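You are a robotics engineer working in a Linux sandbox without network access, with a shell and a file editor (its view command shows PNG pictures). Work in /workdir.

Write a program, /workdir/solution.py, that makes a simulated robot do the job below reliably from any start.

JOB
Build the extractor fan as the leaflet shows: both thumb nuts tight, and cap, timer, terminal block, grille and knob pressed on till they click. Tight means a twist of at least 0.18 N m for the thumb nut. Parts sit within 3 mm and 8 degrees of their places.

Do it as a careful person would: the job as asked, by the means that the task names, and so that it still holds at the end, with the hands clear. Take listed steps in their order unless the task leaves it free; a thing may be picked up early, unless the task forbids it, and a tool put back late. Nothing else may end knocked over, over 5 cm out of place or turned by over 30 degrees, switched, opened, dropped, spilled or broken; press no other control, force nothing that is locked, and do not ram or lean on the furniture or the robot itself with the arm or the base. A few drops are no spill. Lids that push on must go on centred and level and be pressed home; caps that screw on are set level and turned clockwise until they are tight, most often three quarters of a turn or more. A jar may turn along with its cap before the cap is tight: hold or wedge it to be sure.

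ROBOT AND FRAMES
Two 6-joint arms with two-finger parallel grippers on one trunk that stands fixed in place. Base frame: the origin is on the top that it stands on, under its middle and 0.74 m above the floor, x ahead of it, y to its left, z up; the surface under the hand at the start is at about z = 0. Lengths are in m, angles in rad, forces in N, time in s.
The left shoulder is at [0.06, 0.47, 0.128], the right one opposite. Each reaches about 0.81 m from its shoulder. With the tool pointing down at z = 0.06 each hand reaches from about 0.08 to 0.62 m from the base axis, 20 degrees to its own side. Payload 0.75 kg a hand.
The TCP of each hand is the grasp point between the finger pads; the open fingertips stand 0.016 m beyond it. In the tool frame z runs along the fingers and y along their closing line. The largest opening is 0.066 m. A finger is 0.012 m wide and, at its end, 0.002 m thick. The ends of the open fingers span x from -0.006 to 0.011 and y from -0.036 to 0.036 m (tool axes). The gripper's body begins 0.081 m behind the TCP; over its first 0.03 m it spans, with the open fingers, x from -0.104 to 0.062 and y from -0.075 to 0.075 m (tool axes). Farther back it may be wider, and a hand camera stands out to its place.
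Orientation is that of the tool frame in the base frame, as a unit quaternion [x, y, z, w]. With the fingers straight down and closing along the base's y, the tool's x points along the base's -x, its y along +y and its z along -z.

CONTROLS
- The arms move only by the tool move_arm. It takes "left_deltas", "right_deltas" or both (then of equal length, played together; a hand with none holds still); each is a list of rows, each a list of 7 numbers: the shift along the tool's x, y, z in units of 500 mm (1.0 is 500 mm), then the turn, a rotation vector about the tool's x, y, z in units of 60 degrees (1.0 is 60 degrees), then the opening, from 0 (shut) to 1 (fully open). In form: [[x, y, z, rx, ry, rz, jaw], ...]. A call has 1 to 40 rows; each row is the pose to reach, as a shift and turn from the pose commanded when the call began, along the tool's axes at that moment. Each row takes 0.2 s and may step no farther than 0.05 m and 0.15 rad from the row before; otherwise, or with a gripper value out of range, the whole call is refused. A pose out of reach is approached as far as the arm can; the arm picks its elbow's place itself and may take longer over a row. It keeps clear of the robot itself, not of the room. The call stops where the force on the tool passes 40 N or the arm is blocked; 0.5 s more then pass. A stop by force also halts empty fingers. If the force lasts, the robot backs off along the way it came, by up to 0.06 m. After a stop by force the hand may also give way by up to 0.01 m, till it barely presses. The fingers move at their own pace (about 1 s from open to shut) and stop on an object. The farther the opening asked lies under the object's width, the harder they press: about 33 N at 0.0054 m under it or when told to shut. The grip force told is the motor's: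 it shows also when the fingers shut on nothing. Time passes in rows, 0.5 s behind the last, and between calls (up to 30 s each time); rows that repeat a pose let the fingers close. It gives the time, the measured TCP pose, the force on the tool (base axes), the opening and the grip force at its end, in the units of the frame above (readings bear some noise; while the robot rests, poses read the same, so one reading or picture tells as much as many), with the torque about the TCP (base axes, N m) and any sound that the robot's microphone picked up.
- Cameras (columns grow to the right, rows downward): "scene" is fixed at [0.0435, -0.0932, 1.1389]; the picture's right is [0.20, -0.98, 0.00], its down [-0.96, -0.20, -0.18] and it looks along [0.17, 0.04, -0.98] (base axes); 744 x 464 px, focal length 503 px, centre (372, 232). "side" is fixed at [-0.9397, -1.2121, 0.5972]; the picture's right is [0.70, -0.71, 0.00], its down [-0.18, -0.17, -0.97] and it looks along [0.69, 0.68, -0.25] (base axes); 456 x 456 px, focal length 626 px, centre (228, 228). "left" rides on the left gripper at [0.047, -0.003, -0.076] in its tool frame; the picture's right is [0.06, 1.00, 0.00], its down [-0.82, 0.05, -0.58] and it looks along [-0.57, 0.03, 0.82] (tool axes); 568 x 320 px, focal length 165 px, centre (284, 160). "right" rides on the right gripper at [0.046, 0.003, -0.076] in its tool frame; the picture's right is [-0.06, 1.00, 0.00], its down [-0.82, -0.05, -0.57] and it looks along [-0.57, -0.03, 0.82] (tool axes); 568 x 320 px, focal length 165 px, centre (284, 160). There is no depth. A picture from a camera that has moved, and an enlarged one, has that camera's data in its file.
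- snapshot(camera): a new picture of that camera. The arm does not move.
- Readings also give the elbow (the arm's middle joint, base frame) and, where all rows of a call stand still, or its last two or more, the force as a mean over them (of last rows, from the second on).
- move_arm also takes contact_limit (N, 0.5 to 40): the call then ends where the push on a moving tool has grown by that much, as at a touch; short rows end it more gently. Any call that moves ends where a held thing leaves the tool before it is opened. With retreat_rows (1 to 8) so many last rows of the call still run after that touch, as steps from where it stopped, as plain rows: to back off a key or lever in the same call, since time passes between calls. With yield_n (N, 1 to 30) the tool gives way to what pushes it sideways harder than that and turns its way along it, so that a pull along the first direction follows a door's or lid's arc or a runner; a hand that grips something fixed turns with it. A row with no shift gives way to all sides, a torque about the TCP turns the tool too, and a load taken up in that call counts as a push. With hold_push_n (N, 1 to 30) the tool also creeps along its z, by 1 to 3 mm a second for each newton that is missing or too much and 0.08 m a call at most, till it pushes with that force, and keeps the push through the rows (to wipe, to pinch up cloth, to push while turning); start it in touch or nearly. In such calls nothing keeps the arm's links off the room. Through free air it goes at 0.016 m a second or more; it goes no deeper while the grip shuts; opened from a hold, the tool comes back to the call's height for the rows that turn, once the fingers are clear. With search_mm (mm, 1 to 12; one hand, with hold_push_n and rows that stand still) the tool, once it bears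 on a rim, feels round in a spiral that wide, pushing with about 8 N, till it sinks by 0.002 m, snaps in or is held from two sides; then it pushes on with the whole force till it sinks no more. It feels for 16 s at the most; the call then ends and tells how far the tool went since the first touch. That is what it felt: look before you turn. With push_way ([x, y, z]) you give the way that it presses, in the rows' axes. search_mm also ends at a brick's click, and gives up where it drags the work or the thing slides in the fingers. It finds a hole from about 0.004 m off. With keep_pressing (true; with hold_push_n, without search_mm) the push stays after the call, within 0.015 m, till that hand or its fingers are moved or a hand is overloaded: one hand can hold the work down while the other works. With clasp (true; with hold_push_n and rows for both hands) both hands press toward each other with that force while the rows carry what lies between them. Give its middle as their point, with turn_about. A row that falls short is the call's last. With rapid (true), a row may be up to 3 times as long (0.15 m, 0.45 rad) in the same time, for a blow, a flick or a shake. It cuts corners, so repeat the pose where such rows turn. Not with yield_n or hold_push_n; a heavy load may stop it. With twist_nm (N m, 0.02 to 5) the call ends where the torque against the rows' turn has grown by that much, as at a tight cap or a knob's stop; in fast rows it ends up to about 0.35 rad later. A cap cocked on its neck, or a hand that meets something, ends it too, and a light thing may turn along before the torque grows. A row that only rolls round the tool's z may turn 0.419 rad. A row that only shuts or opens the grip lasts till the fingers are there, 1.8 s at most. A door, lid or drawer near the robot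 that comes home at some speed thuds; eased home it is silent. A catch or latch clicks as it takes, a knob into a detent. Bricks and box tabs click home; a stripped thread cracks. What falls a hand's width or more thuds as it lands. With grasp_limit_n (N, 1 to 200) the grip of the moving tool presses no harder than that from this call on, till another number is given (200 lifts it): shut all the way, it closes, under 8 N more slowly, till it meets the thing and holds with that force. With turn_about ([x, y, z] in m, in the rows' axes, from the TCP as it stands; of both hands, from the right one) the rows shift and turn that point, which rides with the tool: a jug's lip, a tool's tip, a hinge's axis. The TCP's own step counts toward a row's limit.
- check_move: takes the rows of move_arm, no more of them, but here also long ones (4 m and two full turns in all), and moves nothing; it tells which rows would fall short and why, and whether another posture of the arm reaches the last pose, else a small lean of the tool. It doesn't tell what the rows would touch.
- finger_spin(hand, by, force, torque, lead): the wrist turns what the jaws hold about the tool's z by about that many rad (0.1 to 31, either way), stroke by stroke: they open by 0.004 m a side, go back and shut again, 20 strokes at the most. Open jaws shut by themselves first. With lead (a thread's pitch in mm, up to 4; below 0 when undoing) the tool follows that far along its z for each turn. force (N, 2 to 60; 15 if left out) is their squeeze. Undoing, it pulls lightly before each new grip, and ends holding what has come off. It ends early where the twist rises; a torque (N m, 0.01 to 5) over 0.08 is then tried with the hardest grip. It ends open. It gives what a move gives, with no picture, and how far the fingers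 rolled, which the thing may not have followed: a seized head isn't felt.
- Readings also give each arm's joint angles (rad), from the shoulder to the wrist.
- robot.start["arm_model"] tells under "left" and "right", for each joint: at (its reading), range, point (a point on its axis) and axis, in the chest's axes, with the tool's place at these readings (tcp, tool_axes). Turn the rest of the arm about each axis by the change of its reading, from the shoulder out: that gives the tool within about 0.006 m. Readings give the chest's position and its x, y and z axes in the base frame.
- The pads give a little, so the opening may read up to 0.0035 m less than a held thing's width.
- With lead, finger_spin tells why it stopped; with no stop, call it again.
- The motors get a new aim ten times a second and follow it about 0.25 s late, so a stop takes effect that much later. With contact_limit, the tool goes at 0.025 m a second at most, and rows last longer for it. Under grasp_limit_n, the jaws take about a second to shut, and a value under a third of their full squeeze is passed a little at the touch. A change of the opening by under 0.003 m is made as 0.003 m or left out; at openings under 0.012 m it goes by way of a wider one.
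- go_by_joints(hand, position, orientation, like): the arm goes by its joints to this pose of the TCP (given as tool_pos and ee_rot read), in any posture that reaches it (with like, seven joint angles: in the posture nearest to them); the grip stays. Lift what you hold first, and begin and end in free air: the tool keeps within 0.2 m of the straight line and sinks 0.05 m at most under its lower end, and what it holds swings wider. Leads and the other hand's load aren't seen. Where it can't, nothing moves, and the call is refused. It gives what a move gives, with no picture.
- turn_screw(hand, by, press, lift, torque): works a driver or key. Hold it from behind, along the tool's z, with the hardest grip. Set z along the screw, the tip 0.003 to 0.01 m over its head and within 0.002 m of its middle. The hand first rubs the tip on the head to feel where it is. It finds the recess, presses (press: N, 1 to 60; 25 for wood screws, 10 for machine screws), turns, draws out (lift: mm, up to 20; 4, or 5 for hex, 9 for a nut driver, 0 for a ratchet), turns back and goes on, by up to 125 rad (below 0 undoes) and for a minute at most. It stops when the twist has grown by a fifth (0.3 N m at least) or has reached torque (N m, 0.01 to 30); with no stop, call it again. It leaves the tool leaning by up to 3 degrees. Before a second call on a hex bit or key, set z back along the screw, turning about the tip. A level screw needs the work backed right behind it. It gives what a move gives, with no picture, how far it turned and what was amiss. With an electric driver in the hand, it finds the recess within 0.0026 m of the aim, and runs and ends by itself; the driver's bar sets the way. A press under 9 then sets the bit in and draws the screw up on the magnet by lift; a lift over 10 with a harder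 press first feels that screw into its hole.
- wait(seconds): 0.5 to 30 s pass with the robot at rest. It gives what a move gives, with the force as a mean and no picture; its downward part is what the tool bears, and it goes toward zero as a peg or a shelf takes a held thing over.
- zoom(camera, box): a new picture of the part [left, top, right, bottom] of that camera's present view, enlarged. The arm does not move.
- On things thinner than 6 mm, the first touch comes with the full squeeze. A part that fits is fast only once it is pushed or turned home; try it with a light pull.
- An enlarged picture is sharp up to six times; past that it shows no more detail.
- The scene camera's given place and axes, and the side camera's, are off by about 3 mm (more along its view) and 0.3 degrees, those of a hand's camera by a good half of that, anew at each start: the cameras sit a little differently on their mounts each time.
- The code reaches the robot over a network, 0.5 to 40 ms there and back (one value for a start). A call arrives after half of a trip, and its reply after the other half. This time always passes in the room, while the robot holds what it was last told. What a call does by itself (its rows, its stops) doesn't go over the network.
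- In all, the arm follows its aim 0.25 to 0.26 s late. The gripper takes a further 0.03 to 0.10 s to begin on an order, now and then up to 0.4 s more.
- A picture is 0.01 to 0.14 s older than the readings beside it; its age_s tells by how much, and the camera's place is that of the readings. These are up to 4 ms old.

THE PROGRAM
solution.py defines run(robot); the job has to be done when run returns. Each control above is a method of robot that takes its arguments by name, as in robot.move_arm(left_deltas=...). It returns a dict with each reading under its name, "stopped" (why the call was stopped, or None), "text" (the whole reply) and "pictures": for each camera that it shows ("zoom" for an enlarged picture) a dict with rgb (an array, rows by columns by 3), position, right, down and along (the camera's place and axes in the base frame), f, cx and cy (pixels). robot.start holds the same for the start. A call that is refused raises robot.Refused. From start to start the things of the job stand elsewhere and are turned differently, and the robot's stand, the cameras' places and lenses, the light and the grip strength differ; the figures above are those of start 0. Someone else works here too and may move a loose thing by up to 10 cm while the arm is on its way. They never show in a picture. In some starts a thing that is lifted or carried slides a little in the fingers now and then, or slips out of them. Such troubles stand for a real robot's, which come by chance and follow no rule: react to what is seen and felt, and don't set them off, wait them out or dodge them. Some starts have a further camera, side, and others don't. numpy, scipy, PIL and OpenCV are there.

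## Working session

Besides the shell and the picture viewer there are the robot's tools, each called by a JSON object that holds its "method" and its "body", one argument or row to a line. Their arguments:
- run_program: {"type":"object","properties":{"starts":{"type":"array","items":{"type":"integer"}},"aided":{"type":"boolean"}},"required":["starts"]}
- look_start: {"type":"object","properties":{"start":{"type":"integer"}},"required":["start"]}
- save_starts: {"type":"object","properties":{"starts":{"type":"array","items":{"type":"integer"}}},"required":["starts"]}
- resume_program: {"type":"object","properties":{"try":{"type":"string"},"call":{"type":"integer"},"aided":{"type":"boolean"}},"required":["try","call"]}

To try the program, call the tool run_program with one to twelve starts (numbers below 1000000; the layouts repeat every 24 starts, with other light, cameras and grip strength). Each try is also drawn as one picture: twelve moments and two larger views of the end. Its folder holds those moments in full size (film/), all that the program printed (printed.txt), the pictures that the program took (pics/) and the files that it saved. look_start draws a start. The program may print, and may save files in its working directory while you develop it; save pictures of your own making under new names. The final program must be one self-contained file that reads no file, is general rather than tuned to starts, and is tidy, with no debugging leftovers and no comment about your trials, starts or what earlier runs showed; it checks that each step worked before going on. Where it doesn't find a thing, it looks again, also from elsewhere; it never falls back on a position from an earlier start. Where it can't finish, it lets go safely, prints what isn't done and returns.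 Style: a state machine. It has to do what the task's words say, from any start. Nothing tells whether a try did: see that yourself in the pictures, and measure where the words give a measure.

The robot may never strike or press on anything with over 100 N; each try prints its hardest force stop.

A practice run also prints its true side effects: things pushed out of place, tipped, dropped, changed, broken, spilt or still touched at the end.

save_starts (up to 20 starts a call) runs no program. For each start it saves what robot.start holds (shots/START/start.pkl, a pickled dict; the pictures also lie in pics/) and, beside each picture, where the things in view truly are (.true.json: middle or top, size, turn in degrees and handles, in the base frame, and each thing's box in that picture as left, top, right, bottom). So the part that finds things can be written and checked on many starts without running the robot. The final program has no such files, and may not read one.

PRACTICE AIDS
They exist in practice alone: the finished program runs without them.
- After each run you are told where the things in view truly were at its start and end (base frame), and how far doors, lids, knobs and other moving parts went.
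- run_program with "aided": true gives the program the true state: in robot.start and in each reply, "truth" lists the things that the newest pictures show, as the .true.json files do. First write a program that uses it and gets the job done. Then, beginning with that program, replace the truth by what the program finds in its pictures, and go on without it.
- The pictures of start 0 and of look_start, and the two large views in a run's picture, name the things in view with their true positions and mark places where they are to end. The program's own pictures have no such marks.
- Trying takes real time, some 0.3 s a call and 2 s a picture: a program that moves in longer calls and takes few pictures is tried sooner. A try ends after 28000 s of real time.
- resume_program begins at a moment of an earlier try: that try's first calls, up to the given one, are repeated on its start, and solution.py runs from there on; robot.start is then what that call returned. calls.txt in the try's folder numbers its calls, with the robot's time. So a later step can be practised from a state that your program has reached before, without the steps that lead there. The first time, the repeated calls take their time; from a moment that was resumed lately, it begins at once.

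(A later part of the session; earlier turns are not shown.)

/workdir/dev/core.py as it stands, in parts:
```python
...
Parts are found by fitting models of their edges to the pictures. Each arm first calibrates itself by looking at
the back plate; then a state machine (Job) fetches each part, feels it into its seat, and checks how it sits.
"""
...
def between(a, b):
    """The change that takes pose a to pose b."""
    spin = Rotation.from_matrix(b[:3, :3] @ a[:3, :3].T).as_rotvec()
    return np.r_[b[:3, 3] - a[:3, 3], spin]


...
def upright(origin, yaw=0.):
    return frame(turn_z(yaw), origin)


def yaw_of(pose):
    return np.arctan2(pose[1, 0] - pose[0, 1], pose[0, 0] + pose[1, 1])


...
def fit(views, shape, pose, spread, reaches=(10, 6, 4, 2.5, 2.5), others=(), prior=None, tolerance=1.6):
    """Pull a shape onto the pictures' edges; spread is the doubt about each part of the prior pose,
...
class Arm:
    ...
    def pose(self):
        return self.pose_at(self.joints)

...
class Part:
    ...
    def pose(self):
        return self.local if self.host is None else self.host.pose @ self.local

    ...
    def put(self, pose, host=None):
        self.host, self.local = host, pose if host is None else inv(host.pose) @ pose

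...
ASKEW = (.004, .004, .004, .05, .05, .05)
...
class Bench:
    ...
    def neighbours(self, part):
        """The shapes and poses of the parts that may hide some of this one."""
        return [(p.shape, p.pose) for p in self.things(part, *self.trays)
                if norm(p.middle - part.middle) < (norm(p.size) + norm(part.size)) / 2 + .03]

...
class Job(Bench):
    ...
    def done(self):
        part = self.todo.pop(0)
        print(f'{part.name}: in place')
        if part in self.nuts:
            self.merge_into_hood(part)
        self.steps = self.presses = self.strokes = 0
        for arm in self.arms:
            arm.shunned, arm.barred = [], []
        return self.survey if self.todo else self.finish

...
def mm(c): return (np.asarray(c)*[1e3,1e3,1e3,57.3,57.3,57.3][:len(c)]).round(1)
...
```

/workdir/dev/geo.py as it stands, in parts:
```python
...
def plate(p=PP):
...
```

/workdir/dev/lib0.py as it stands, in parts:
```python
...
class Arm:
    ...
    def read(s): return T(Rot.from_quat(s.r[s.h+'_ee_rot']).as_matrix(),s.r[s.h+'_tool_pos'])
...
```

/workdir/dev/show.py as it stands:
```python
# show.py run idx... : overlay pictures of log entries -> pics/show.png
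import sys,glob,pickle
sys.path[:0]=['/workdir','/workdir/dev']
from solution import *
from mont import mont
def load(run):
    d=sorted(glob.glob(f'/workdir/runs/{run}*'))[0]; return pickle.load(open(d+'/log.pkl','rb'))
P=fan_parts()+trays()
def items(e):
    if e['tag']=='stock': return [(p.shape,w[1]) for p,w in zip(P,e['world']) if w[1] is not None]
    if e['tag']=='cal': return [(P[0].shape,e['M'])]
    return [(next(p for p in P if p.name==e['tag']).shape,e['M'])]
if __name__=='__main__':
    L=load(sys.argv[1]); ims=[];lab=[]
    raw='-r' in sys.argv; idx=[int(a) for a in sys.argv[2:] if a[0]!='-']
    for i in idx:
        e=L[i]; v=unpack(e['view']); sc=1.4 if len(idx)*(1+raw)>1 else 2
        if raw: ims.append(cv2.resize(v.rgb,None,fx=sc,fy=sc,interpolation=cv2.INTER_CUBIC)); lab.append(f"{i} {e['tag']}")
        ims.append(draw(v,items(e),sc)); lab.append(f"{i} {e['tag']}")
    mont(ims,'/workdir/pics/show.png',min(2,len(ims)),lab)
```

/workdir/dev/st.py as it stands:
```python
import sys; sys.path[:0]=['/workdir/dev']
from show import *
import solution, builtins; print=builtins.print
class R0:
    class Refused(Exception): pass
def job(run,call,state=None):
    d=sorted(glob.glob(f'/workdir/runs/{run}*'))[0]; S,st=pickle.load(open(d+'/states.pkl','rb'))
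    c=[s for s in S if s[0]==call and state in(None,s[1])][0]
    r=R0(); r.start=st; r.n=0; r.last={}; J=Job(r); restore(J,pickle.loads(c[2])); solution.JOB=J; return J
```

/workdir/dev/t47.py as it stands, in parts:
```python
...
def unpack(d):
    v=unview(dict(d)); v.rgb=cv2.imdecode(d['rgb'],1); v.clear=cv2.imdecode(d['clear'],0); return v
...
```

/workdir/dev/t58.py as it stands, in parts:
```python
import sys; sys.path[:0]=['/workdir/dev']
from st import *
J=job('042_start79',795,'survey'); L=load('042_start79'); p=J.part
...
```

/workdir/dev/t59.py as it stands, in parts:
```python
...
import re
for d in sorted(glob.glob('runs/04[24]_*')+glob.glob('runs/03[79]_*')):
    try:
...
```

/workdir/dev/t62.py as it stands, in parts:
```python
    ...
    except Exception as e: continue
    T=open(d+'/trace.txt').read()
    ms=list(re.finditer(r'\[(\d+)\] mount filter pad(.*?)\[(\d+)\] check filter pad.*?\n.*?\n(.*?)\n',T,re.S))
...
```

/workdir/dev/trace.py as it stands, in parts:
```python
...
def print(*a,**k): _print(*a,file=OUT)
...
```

View /workdir/pics/show.png

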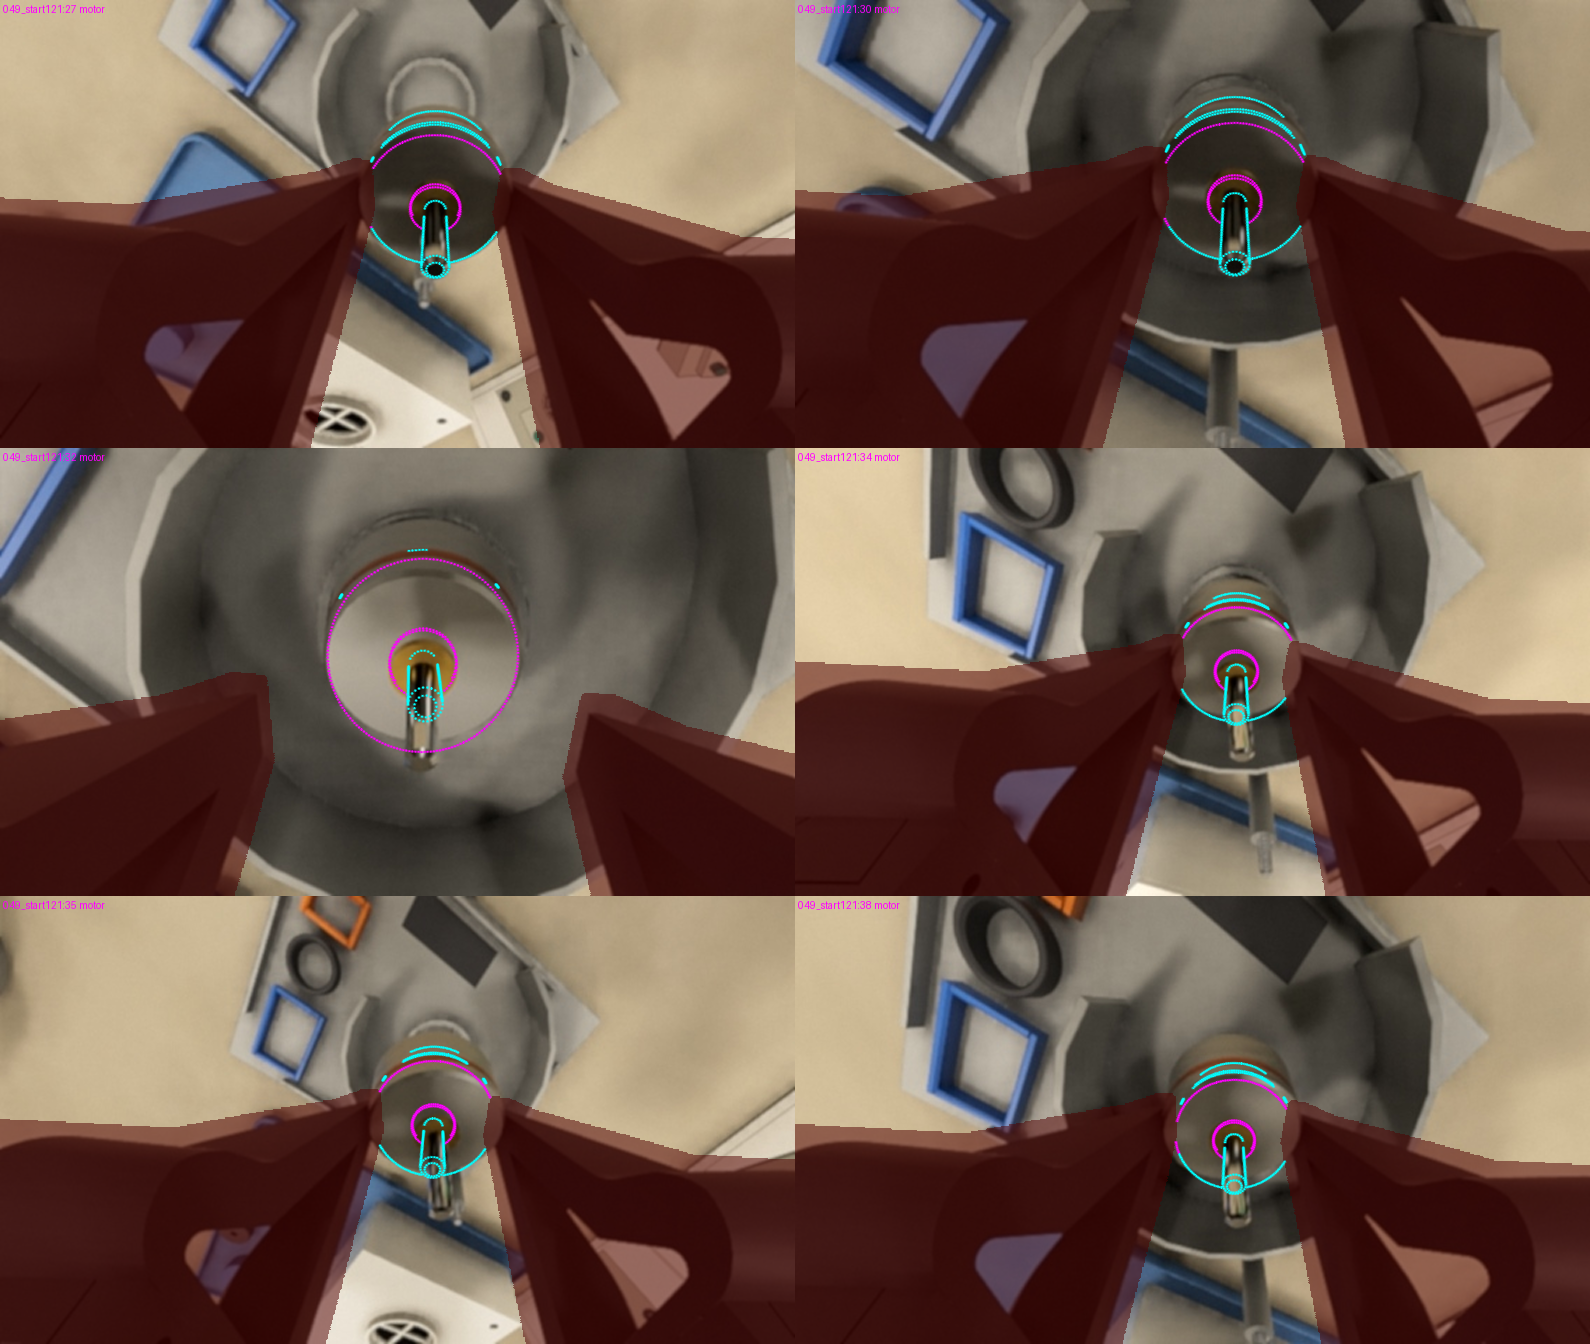

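```bash
cd /workdir; cat dev/t58.py | head -30; cat > dev/t63.py <<'E'
import sys; sys.path[:0]=['/workdir/dev']
from st import *
import re
for d in sorted(glob.glob('runs/04[249]_*')+glob.glob('runs/03[79]_*')):
    try: T=open(d+'/trace.txt').read()
    except Exception: continue
    L=None
    for m in re.finditer(r'\[(\d+)\] check ([a-z ]+) t=\d+\n(?:    see \d+ (?:back plate|hood).*\n)?    see (\d+) \2 ([\d. ]+) \[(.*)\]\n(.*)',T):
        sc=max(map(float,m[4].split()))
        if sc>.66 and 'in place' in m[6] or 'nut' in m[2] and sc>.6: continue
        L=L or load(d[5:]); e=L[int(m[3])]; v=unpack(e['view'])
        try: J=job(d[5:],int(m[1]),'check')
        except Exception as x: continue
        p=J.part
        W={n:P for n,P,_ in e['world']}
        if p is not J.hood: J.plate.put(W['back plate'])
        seat=p.on.pose@upright(p.seat,yaw_of(inv(p.on.pose)@e['before']))
        r=fit([v],p.shape,seat,ASKEW,others=J.neighbours(p))
        print(d[5:],m[2],m[3],'was %.2f'%sc,mm(between(seat,e['M'])),'| from seat %.2f'%r[1],mm(between(seat,r[0])),m[6][:22])
E
python dev/t63.py
```

```text
import sys; sys.path[:0]=['/workdir/dev']
from st import *
J=job('042_start79',795,'survey'); L=load('042_start79'); p=J.part
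v=unpack(L[179]['view']); J.take_stock(v); print(p.known and p.pose.round(3))
v=unpack(L[192]['view']); fits,_=J.identify([v],p); print([(s,q.round(3)) for s,q in fits]); p.put(fits[0][1])
t=time.time(); print(J.plan(),J.arm.side,J.grip.round(3),J.opening,J.spot.round(3),(p.pose@J.grip).round(3),(J.spot@J.grip).round(3),time.time()-t)
037_start48 thumb nut 172 was 0.58 [ 0.4  0.  -0.5  0.4 -0.1 -0. ] | from seat 0.58 [ 0.4  0.  -0.5  0.4 -0.2  0. ] thumb nut: in place
037_start48 knob 199 was 0.64 [ 0.3  0.2  0.7  0.2 -0.7  0. ] | from seat 0.64 [ 0.3  0.2  0.7  0.2 -0.6 -0. ] knob: in place
037_start52 filter pad 201 was 0.94 [ 1.  -0.7  4.3 -5.8 -5.  -0. ] | from seat 0.93 [ 1.  -0.7  4.3 -5.9 -4.9 -0. ] [893] plan filter pad 
037_start54 filter pad 187 was 0.95 [ 0.6 -0.8  4.8 -5.  -3.7  0. ] | from seat 0.94 [ 0.6 -0.9  4.8 -5.1 -3.5  0. ] [830] plan filter pad 
037_start55 motor 32 was 0.50 [ 1.3 -1.1  3.8  0.2 -2.6 -0. ] | from seat 0.44 [ 1.2 -3.2  2.3 -5.2 -2.3 -0.4] [95] plan motor t=186
037_start55 motor 40 was 0.51 [ 0.6 -2.7  4.5 -2.4 -0.9  0. ] | from seat 0.42 [ 0.7 -0.9  2.8 -2.2 -1.2 -0. ] [120] plan motor t=215
037_start55 motor 48 was 0.45 [-0.3  0.8  5.9  1.3  0.6 -0. ] | from seat 0.39 [ 0.7 -0.5  1.7 -2.5 -2.1 -0. ] [147] plan motor t=247
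037_start57 knob 201 was 0.51 [ 0.4  0.2  0.4  0.  -1.3  0. ] | from seat 0.51 [ 0.4  0.3  0.5  0.3 -1.1 -0. ] knob: in place
037_start60 knob 204 was 0.46 [ 0.2  0.2  0.6  0.1 -1.   0. ] | from seat 0.46 [ 0.1  0.2  0.6  0.4 -0.8 -0. ] knob: in place
039_start63 motor 32 was 0.70 [-1.4  1.5  2.6  0.1  0.4 -0. ] | from seat 0.85 [-0.4  0.3  0.2 -0.1 -0.1  0. ] [93] plan motor t=172
039_start64 thumb nut 162 was 0.23 [-0.5 -1.1  9.3 -0.6 -0.3 -0. ] | from seat 0.10 [ 2.4  0.5 -2.5  0.3  0.2  0. ] thumb nut: the thumb n
039_start65 thumb nut 180 was 0.59 [ 0.4  0.4 -0.5  0.   0.2  0.1] | from seat 0.59 [ 0.4  0.4 -0.5  0.1  0.2  0.1] thumb nut: in place
039_start72 knob 202 was 0.59 [ 0.4  0.2  0.9  0.1 -0.8  0. ] | from seat 0.60 [ 0.3  0.2  1.   0.2 -0.5 -0. ] knob: in place
039_start76 thumb nut 194 was 0.58 [ 0.1 -0.2 -0.6  0.   0.2  0.2] | from seat 0.57 [ 0.1 -0.2 -0.6  0.   0.2 -0.1] thumb nut: in place
042_start80 thumb nut 165 was 0.59 [ 0.5  0.4  5.3  0.1 -0.1 -0.1] | from seat 0.59 [ 0.6  0.3  5.2 -0.  -0.1  0. ] [653] steady thumb nut
042_start81 knob 207 was 0.64 [ 0.1  0.   1.   0.3 -0.1  0. ] | from seat 0.64 [ 0.1  0.   1.   0.3 -0.1  0. ] knob: in place
042_start83 thumb nut 158 was 0.60 [ 0.3  0.2  5.4  0.2 -0.3  0. ] | from seat 0.59 [ 0.3  0.2  5.3  0.1 -0.3  0. ] [622] steady thumb nut
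042_start84 knob 203 was 0.50 [ 0.2  0.   0.9 -0.2 -0.6  0. ] | from seat 0.51 [ 0.2  0.1  0.9  0.2 -0.4 -0. ] knob: in place
042_start86 thumb nut 158 was 0.60 [ 0.5  0.1  4.8 -0.1 -0.4  0.2] | from seat 0.59 [ 0.5  0.1  4.8 -0.1 -0.4  0.2] [611] steady thumb nut
044_start100 thumb nut 160 was 0.59 [ 0.6 -0.   5.4 -0.2 -0.   0. ] | from seat 0.59 [ 0.6 -0.   5.3 -0.1 -0.1  0.1] [681] steady thumb nut
044_start103 thumb nut 168 was 0.58 [ 0.3  0.3  4.8  0.1 -0.3  0. ] | from seat 0.58 [ 0.3  0.3  4.7 -0.1 -0.2  0. ] [685] steady thumb nut
044_start103 thumb nut 186 was 0.53 [-0.2  0.7 -1.1  0.2 -0.4 -0. ] | from seat 0.53 [-0.2  0.7 -1.1  0.2 -0.4  0. ] thumb nut: in place
044_start104 thumb nut 178 was 0.55 [ 0.7  0.4 -1.   0.1 -0.1 -0.1] | from seat 0.54 [ 0.8  0.4 -1.   0.1 -0.1 -0. ] thumb nut: in place
044_start105 filter pad 285 was 0.95 [-1.5 -3.   1.3  4.3 -0.1  0. ] | from seat 0.95 [-1.5 -3.   1.3  4.3 -0.1 -0. ] [1089] plan filter pad
044_start105 filter pad 297 was 0.82 [-3.2 -4.   4.8  0.9  1.9 -0.7] | from seat 0.83 [-3.2 -4.   4.8  0.8  1.8 -0.6] [1133] plan filter pad
044_start105 filter pad 305 was 0.95 [-0.8 -3.3  1.5  3.8 -0.2  0.2] | from seat 0.95 [-0.7 -3.3  1.4  3.8 -0.3  0.2] [1159] plan filter pad
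044_start105 filter pad 313 was 0.95 [-0.7 -2.6  2.   3.7 -0.4  0.1] | from seat 0.95 [-0.7 -2.6  2.   3.7 -0.4  0. ] [1191] plan filter pad
044_start90 terminal block 73 was 0.62 [-0.1 -0.3  8.5 -4.8  1.8 -0.2] | from seat 0.85 [ 0.1  0.4 -0.2  1.2 -0.1  0.2] terminal block: in pla
044_start96 knob 216 was 0.58 [ 0.4  0.1  0.9  0.2 -0.9 -0. ] | from seat 0.57 [ 0.3  0.1  1.   0.1 -0.5  0. ] knob: in place
044_start97 thumb nut 158 was 0.60 [ 0.5  0.6  4.7  0.1 -0.2  0. ] | from seat 0.59 [ 0.5  0.6  4.7  0.2 -0.2 -0. ] [653] steady thumb nut
044_start98 knob 204 was 0.61 [ 0.3  0.3  1.2  0.2 -0.5  0. ] | from seat 0.61 [ 0.3  0.3  1.2  0.3 -0.4 -0. ] knob: in place
049_start107 thumb nut 158 was 0.59 [ 0.1  0.4  5.6  0.1 -0.2  0. ] | from seat 0.59 [ 0.1  0.3  5.5 -0.1 -0.2  0.1] [669] steady thumb nut
049_start107 thumb nut 176 was 0.58 [ 0.2  0.2 -0.7  0.1 -0.1  0.1] | from seat 0.58 [ 0.1  0.2 -0.7  0.1  0.1  0.1] thumb nut: in place
049_start108 knob 206 was 0.52 [ 0.3  0.   0.8  0.2 -0.6  0. ] | from seat 0.52 [ 0.2  0.   0.8  0.3 -0.4  0. ] knob: in place
049_start120 thumb nut 156 was 0.60 [ 0.5  0.1  5.5 -0.4  0.2 -0. ] | from seat 0.60 [ 0.5  0.1  5.5 -0.3  0.  -0. ] [639] steady thumb nut
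049_start120 knob 199 was 0.63 [ 0.3  0.   0.6  0.5 -0.7  0. ] | from seat 0.64 [ 0.3  0.   0.6  0.5 -0.5  0. ] knob: in place
049_start121 motor 32 was 0.47 [ 1.7 -1.9  4.1 -3.4 -2.4 -0.2] | from seat 0.44 [ 1.5 -1.5  4.1 -3.3 -2.7 -0. ] [101] plan motor t=187
049_start121 impeller 53 was 0.65 [-0.1  0.4  0.5  0.5 -0.8  0. ] | from seat 0.65 [-0.1  0.4  0.5  0.5 -0.8 -0.1] impeller: in place
049_start121 thumb nut 173 was 0.57 [ 0.7  0.6  3.8 -0.4  0.2  0. ] | from seat 0.57 [ 0.7  0.6  3.7 -0.6  0.3 -0.1] [721] steady thumb nut
049_start121 thumb nut 189 was 0.56 [-0.2  0.4 -1.  -0.7  0.4 -0.1] | from seat 0.56 [-0.2  0.4 -1.1 -0.6  0.4 -0.1] thumb nut: in place
```

```bash
cd /workdir; cat src/a_math.py src/b_vision.py
```

```text
"""Builds the extractor fan, part by part in the leaflet's order.

Parts are found by fitting models of their edges to the pictures. Each arm first calibrates itself by looking at
the back plate; then a state machine (Job) fetches each part, feels it into its seat, and checks how it sits.
"""
import contextlib
import functools
import itertools

import cv2
import numpy as np
from numpy.linalg import inv, norm
from scipy.spatial.transform import Rotation

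MM = 1e-3
DEG = np.pi / 180
UP = np.array([0., 0., 1.])


# ---------------------------------------------------------------- poses

def frame(axes=None, origin=(0, 0, 0)):
    pose = np.eye(4)
    if axes is not None:
        pose[:3, :3] = axes
    pose[:3, 3] = origin
    return pose


def turn(vector):
    return cv2.Rodrigues(np.asarray(vector, float))[0]


def turn_y(angle):
    c, s = np.cos(angle), np.sin(angle)
    return np.array([[c, 0, s], [0, 1, 0], [-s, 0, c]])


def turn_z(angle):
    c, s = np.cos(angle), np.sin(angle)
    return np.array([[c, -s, 0], [s, c, 0], [0, 0, 1]])


def apply(pose, points):
    return np.asarray(points) @ pose[:3, :3].T + pose[:3, 3]


def moved(pose, change):
    """The pose shifted by change[:3] and turned about its own origin by change[3:]."""
    return frame(turn(change[3:]) @ pose[:3, :3], pose[:3, 3] + change[:3])


def between(a, b):
    """The change that takes pose a to pose b."""
    spin = Rotation.from_matrix(b[:3, :3] @ a[:3, :3].T).as_rotvec()
    return np.r_[b[:3, 3] - a[:3, 3], spin]


def raised(pose, height):
    return frame(pose[:3, :3], pose[:3, 3] + height * UP)


def upright(origin, yaw=0.):
    return frame(turn_z(yaw), origin)


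def yaw_of(pose):
    return np.arctan2(pose[1, 0] - pose[0, 1], pose[0, 0] + pose[1, 1])


def tilt_of(pose):
    return np.arccos(np.clip(pose[2, 2], -1, 1))


def wrapped(angle):
    return (angle + np.pi) % (2 * np.pi) - np.pi


def tool_pose(origin, yaw=0., lean=0.):
    """Fingers down, the camera behind them as seen along yaw; lean > 0 lowers the camera's side."""
    return frame(turn_z(yaw) @ turn_y(np.pi - lean), origin)


# ---------------------------------------------------------------- fitting shapes to pictures

ANY = (np.nan,) * 3     # the colour of a surface that mirrors its surroundings


class View:
    """A picture and the pose of its camera."""

    def __init__(self, picture):
        self.rgb = picture['rgb']
        self.focal = picture['f']
        self.centre = np.array([picture['cx'], picture['cy']])
        axes = np.array([picture['right'], picture['down'], picture['along']]).T
        self.told = frame(Rotation.from_matrix(axes).as_matrix(), picture['position'])
        self.pose = self.told
        self.size = np.array(self.rgb.shape[1::-1])
        self.clear = np.ones(self.rgb.shape[:2], np.uint8)
        self.blurs = {}

    def blurred(self, sigma):
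        if sigma not in self.blurs:
            self.blurs[sigma] = cv2.GaussianBlur(self.rgb.astype('f4'), (0, 0), sigma)
        return self.blurs[sigma]

    def project(self, points):
        local = (np.asarray(points) - self.pose[:3, 3]) @ self.pose[:3, :3]
        return self.focal * local[..., :2] / np.maximum(local[..., 2:], MM) + self.centre

    def rays(self, pixels):
        flat = (np.asarray(pixels, float) - self.centre) / self.focal
        return np.concatenate([flat, np.ones_like(flat[..., :1])], -1) @ self.pose[:3, :3].T

    def at_height(self, pixels, height):
        rays, eye = self.rays(pixels), self.pose[:3, 3]
        return eye + rays * (height - eye[2]) / rays[..., 2:]

    def sample(self, pixels, sigma):
        grid = (pixels.reshape(len(pixels), -1, 2) - .5).astype('f4')
        values = cv2.remap(self.blurred(sigma), grid, None, cv2.INTER_LINEAR,
                           borderMode=cv2.BORDER_REPLICATE)
        return values.reshape(pixels.shape[:-1] + (3,))

    def shows(self, pixels):
        cell = np.floor(pixels).astype(int)
        good = ((cell > 2) & (cell < self.size - 3)).all(1)
        good[good] = self.clear[cell[good, 1], cell[good, 0]] > 0
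        return good

    def cover(self, points, margin=0):
        """Mark the convex hull of these points as hidden."""
        hull = cv2.convexHull(np.clip(self.project(points), -2e4, 2e4).astype('i4'))
        cv2.fillConvexPoly(self.clear, hull, 0)
        if margin:
            cv2.polylines(self.clear, [hull], True, 0, 2 * margin)


class Shape:
    """A solid made of boxes and turned profiles (given in mm), with points along its edges."""

    def __init__(self, spacing=1.):
        self.spacing = spacing
        self.boxes, self.cones = np.zeros((0, 11)), np.zeros((0, 10))
        self.points, self.tangents, self.soft = np.zeros((0, 3)), np.zeros((0, 3)), np.zeros(0, bool)

    def steps(self, length):
        count = max(2, int(length / self.spacing))
        return (np.arange(count) + .5) / count

    def add_edge(self, points, tangents, soft=False):
        self.points = np.vstack([self.points, points * MM])
        self.soft = np.r_[self.soft, [soft] * len(points)]
        self.tangents = np.vstack([self.tangents, np.broadcast_to(tangents, points.shape)])

    def line(self, a, b):
        self.add_edge(a + self.steps(norm(b - a))[:, None] * (b - a), (b - a) / norm(b - a))

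    def circle(self, x, y, radius, z, soft):
        angle = self.steps(2 * np.pi * radius) * 2 * np.pi
        c, s = np.cos(angle), np.sin(angle)
        self.add_edge(np.c_[x + radius * c, y + radius * s, z + 0 * c], np.c_[-s, c, 0 * c], soft)

    def box(self, x, y, dx, dy, z0, z1, colour, yaw=0., edges='top foot sides'):
        """edges may name: top, ridge (the long edges of the top), foot, sides."""
        sizes = np.array([x, y, (z0 + z1) / 2, dx / 2, dy / 2, (z1 - z0) / 2]) * MM
        self.boxes = np.vstack([self.boxes, [*sizes, np.cos(yaw), np.sin(yaw), *colour]])
        corners = [turn_z(yaw) @ [a * dx / 2, b * dy / 2, 0] + [x, y, 0]
                   for a, b in ((1, 1), (-1, 1), (-1, -1), (1, -1))]
        for k, (a, b) in enumerate(zip(corners, corners[1:] + corners)):
            if 'top' in edges or 'ridge' in edges and k % 2 == (dx < dy):
                self.line(a + z1 * UP, b + z1 * UP)
            if 'foot' in edges:
                self.line(a + z0 * UP, b + z0 * UP)
            if 'sides' in edges:
                self.line(a + z0 * UP, a + z1 * UP)
        return self

    def lathe(self, profile, colour, x=0., y=0., soft=(), outlined=True):
        """profile: (radius, z[, colour from here on]), from the outer foot up and inward.

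        soft lists the corners of the profile that show only where they form the contour."""
        for a, b in zip(profile, profile[1:]):
            colour = a[2] if len(a) > 2 else colour
            sizes = np.array([x, y, *a[:2], *b[:2]]) * MM
            self.cones = np.vstack([self.cones, [*sizes, outlined, *colour]])
        for k, (radius, z, *_) in enumerate(profile):
            if outlined and radius > 0:
                self.circle(x, y, radius, z, k in soft)
        return self

    def outline(self, eye):
        """Edge points and tangents, with the contours of the round sides as seen from eye."""
        points, tangents = [self.points], [self.tangents]
        for x, y, r0, z0, r1, z1, outlined in self.cones[:, :7]:
            if not outlined or z1 - z0 < 2 * MM:
                continue
            slope = (r1 - r0) / (z1 - z0)
            cosine = (r0 + slope * (eye[2] - z0)) / np.hypot(eye[0] - x, eye[1] - y)
            if abs(cosine) > .98:
                continue
            t = self.steps((z1 - z0) / MM)
            for sign in (-1, 1):
                angle = np.arctan2(eye[1] - y, eye[0] - x) + sign * np.arccos(cosine)
                c, s, radius = np.cos(angle), np.sin(angle), r0 + t * (r1 - r0)
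                points.append(np.c_[x + radius * c, y + radius * s, z0 + t * (z1 - z0)])
                tangents.append(np.tile([slope * c, slope * s, 1], (len(t), 1)))
        return np.vstack(points), np.vstack(tangents)

    def distance(self, points):
        """How far each point is from the solid."""
        offset = points[:, None] - self.boxes[:, :3]
        x, y, z, c, s = *offset.transpose(2, 0, 1), *self.boxes[:, 6:8].T
        beyond = np.abs(np.stack([c * x + s * y, c * y - s * x, z], -1)) - self.boxes[:, 3:6]
        x, y, r0, z0, r1, z1 = self.cones[:, :6].T
        radius = np.hypot(points[:, :1] - x, points[:, 1:2] - y)
        aside = np.maximum(np.minimum(r0, r1) - radius, radius - np.maximum(r0, r1))
        above = points[:, 2:] - np.maximum(z0, z1)
        return np.c_[norm(np.maximum(beyond, 0), axis=2),
                     np.hypot(np.maximum(aside, 0), np.maximum(above, 0))].min(1)

    def cast(self, eye, rays):
        """Depth, normal and colour of the first surface that each ray meets."""
        depth = np.full(len(rays), np.inf)
        normal, colour = np.zeros((len(rays), 3)), np.full((len(rays), 3), np.nan)
        with np.errstate(divide='ignore', invalid='ignore'):
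            for solids, hit in ((self.boxes, hit_boxes), (self.cones, hit_cones)):
                if len(solids):
                    new_depth, new_normal, which = hit(solids, eye, rays)
                    nearer = new_depth < depth
                    depth[nearer], normal[nearer] = new_depth[nearer], new_normal[nearer]
                    colour[nearer] = solids[which[nearer], -3:]
        return depth, normal, colour


class Squashed:
    """A shape pressed thinner along one axis."""

    def __init__(self, shape, axis, ratio):
        self.shape, self.points, self.soft = shape, shape.points, shape.soft
        self.squash = np.eye(3) - (1 - ratio) * np.outer(axis, axis)

    def outline(self, eye):
        return [vectors @ self.squash for vectors in self.shape.outline(eye @ inv(self.squash))]

    def cast(self, eye, rays):
        return self.shape.cast(eye @ inv(self.squash), rays @ inv(self.squash))


def hit_boxes(boxes, eye, rays):
    c, s = boxes[:, 6], boxes[:, 7]
    x, y, z = (eye - boxes[:, :3]).T
    dx, dy, dz = rays.T[..., None]
    start = np.array([c * x + s * y, c * y - s * x, z])[:, None]
    way = np.array([c * dx + s * dy, c * dy - s * dx, dz + 0 * c])
    middle, half = -start / way, boxes[:, 3:6].T[:, None] / np.abs(way)
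    near = middle - half
    depth = near.max(0)
    depth[~((depth < (middle + half).min(0)) & (depth > 0))] = np.inf
    i, which = np.arange(len(rays)), depth.argmin(1)
    face = near[:, i, which].argmax(0)
    nx, ny, nz = np.eye(3)[face].T * -np.sign(way[face, i, which])
    c, s = c[which], s[which]
    return depth[i, which], np.c_[c * nx - s * ny, s * nx + c * ny, nz], which


def hit_cones(cones, eye, rays):
    x, y, r0, z0, r1, z1 = cones[:, :6].T
    x, y = eye[0] - x, eye[1] - y
    dx, dy, dz = rays.T[..., None]
    flat = np.abs(z1 - z0) < 1e-7
    slope = np.where(flat, 0, (r1 - r0) / (z1 - z0))
    r = r0 + slope * (eye[2] - z0)
    a, b = dx * dx + dy * dy - (slope * dz) ** 2, x * dx + y * dy - r * slope * dz
    root = np.sqrt(b * b - a * (x * x + y * y - r * r))
    depth = np.where(flat, (z0 - eye[2]) / dz, (-b - np.sign(z1 - z0) * root) / a)
    x, y, z = x + depth * dx, y + depth * dy, eye[2] + depth * dz
    r = np.hypot(x, y)
    within = np.where(flat, (r - r0) * (r - r1), (z - z0) * (z - z1)) <= 0
    depth = np.where(within & (depth > 0), depth, np.inf)
    i, which = np.arange(len(rays)), depth.argmin(1)
    length = np.hypot(r1 - r0, z1 - z0)
    outward = ((z1 - z0) / length)[which] / r[i, which]
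    normal = np.c_[x[i, which] * outward, y[i, which] * outward, ((r0 - r1) / length)[which]]
    return depth[i, which], normal, which


class Edges:
    """The edge points of a shape that a view shows, and the change of colour expected across them."""

    def __init__(self, view, shape, pose, others=(), limit=1400):
        self.view = view
        eye = apply(inv(pose), view.pose[:3, 3])
        self.points, self.tangents = shape.outline(eye)
        self.index = np.arange(len(self.points))
        self.steps = np.zeros_like(self.points)
        ahead = (apply(pose, self.points) - view.pose[:3, 3]) @ view.pose[:3, 2]
        seen = np.flatnonzero(view.shows(view.project(apply(pose, self.points))) & (ahead > .01))
        if len(seen) > limit:
            seen = seen[np.linspace(0, len(seen) - 1, limit).astype(int)]
        self.keep(seen)
        if not len(seen):
            return
        ahead = ahead[seen]
        pixels, _, across = self.drawn(pose)
        beside = np.vstack([pixels + 1.2 * across, pixels - 1.2 * across])
        depth, normal, colour = shape.cast(eye, view.rays(beside) @ pose[:3, :3])
        colour *= .55 + .45 * np.clip(normal @ pose[2, :3], -.3, 1)[:, None]
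        depth, step = depth.reshape(2, -1), colour[:len(seen)] - colour[len(seen):]
        slack = .5 * MM + 8 * ahead / view.focal
        with np.errstate(invalid='ignore', divide='ignore'):
            contour = ~(np.abs(depth[0] - depth[1]) < 2 * slack)
            faint = norm(step, axis=1) < 12
            self.steps = step / norm(step, axis=1)[:, None]
        self.steps[faint] = np.nan
        curved = self.index >= len(shape.points)
        soft = np.r_[shape.soft, True][np.where(curved, -1, self.index)]
        good = (np.abs(depth.min(0) - ahead) < slack + 7 * MM * curved) & (contour | ~(faint | soft))
        beside = np.vstack([pixels + 3 * across, pixels - 3 * across])
        for other, place in others:
            depth = other.cast(apply(inv(place), view.pose[:3, 3]), view.rays(beside) @ place[:3, :3])[0]
            good &= depth.reshape(2, -1).min(0) > ahead - MM
        self.keep(good)

    def __len__(self):
        return len(self.points)

    def keep(self, which):
        self.points, self.tangents = self.points[which], self.tangents[which]
        self.steps, self.index = self.steps[which], self.index[which]

    def drawn(self, pose):
        """Pixels, with the directions along and across the edge."""
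        pixels = self.view.project(apply(pose, self.points))
        along = self.view.project(apply(pose, self.points + .1 * MM * self.tangents)) - pixels
        along /= norm(along, axis=1)[:, None] + 1e-12
        return pixels, along, along[:, ::-1] * [1, -1]

    def contrast(self, a, b):
        """How well the colours on the two sides (point, place, rgb) agree with an edge."""
        expected = ((a - b) * np.nan_to_num(self.steps)[:, None]).sum(-1)
        value = np.where(np.isnan(self.steps[:, :1]), .8 * norm(a - b, axis=-1), expected)
        return np.maximum(value, 0) / ((a + b).mean(-1) / 2 + 60)

    def match(self, pose, reach):
        """Look for the picture's edge within about reach pixels across each point."""
        pixels, along, self.across = self.drawn(pose)
        cell = max(1, round(reach / 6))
        count = int(np.ceil(reach / cell)) + 2
        offsets = np.arange(-count, count + 1) * float(cell)
        line = pixels[:, None] + offsets[:, None] * self.across[:, None]
        colour = sum(self.view.sample(line + k * along[:, None], .7 * cell) for k in (-2, 0, 2)) / 3
        value, offsets = self.contrast(colour[:, 2:], colour[:, :-2]), offsets[2:-2]
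        before, peak, after = value[:, :-2], value[:, 1:-1], value[:, 2:]
        merit = (peak > before) * (peak >= after) * peak / (peak + .15) * np.exp(-.75 * (offsets / reach) ** 2)
        i, j = np.arange(len(self)), merit.argmax(1)
        before, peak, after = before[i, j], peak[i, j], after[i, j]
        fine = np.clip(.5 * (before - after) / np.minimum(before - 2 * peak + after, -1e-9), -.5, .5)
        self.found = pixels + (offsets[j] + cell * fine)[:, None] * self.across
        self.washed_out = colour.min((1, 2)) > 240
        self.weight = (merit[i, j] > 0) * peak ** 2 / (peak ** 2 + .06 ** 2)

    def misfit(self, pose):
        """Distances to the matched edges in pixels, and how they depend on a change of pose."""
        view, world = self.view, apply(pose, self.points)
        local = apply(inv(view.pose), world)
        slope = np.c_[self.across, -(self.across * local[:, :2]).sum(1) / local[:, 2]]
        slope = slope * (view.focal / local[:, 2:]) @ view.pose[:3, :3].T
        distance = ((self.found - view.project(world)) * self.across).sum(1)
        return distance, np.c_[slope, np.cross(world - pose[:3, 3], slope)]


def fit(views, shape, pose, spread, reaches=(10, 6, 4, 2.5, 2.5), others=(), prior=None, tolerance=1.6):
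    """Pull a shape onto the pictures' edges; spread is the doubt about each part of the prior pose,
    or a matrix whose columns are the changes that it may have undergone.

    Returns the pose, the share of its edges that were found, and its covariance."""
    prior = pose if prior is None else prior
    changes = np.diag(spread) if np.ndim(spread) == 1 else spread
    stiffness = inv(changes @ changes.T)
    drawn_at = None
    for reach in reaches:
        if drawn_at is None or np.abs(between(drawn_at, pose) * [1, 1, 1, .05, .05, .05]).max() > MM:
            edges = [e for e in (Edges(view, shape, pose, others) for view in views) if len(e)]
            drawn_at = pose
        if sum(map(len, edges)) < 12:
            return prior, 0., inv(stiffness)
        for edge in edges:
            edge.match(pose, reach)
        strength = np.concatenate([edge.weight for edge in edges])
        for width in (.6, .35, .35, .35):
            distance, slope = (np.concatenate(x) for x in zip(*(edge.misfit(pose) for edge in edges)))
            agree = strength / (1 + (distance / (reach * width)) ** 2) ** 2
            weight = agree * min(1, 60 / max(agree.sum(), 1)) / max(1, reach / 4) ** 2
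            normal = slope.T @ (slope * weight[:, None]) + stiffness
            pull = slope.T @ (weight * distance) + stiffness @ between(pose, prior)
            pose = moved(pose, np.linalg.solve(normal, pull))
    found = (strength / (1 + (distance / tolerance) ** 4)).sum()
    return pose, found / sum(len(edge) - .7 * edge.washed_out.sum() for edge in edges), inv(normal)


def best_shift(view, shape, pose, reach, others=()):
    """Slide the shape's edges over the picture; returns the best score and its shift in pixels."""
    edges = Edges(view, shape, pose, others, 300)
    if len(edges) < 10:
        return 0., np.zeros(2)
    pixels, _, across = edges.drawn(pose)
    cell = max(1.5, reach / 14)
    ticks = np.arange(-int(reach / cell), int(reach / cell) + 1) * cell
    shifts = np.stack(np.meshgrid(ticks, ticks), -1).reshape(-1, 2)
    sides = [view.sample((pixels + sign * cell * across)[:, None] + shifts, round(.7 * cell, 1))
             for sign in (1, -1)]
    value = edges.contrast(*sides)
    score = (value / (value + .12)).mean(0)
    return score.max(), shifts[score.argmax()]


def shifted_in(view, pose, shift):
    """The pose swung about the camera, so that it moves by shift in the picture."""
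    pixel = np.clip(view.project(pose[:3, 3]), 0, view.size)
    a, b = view.rays(pixel), view.rays(pixel + shift)
    swing, eye = turn(np.cross(a, b) / norm(a) / norm(b)), view.pose[:3, 3]
    return frame(swing, eye - swing @ eye) @ pose
```

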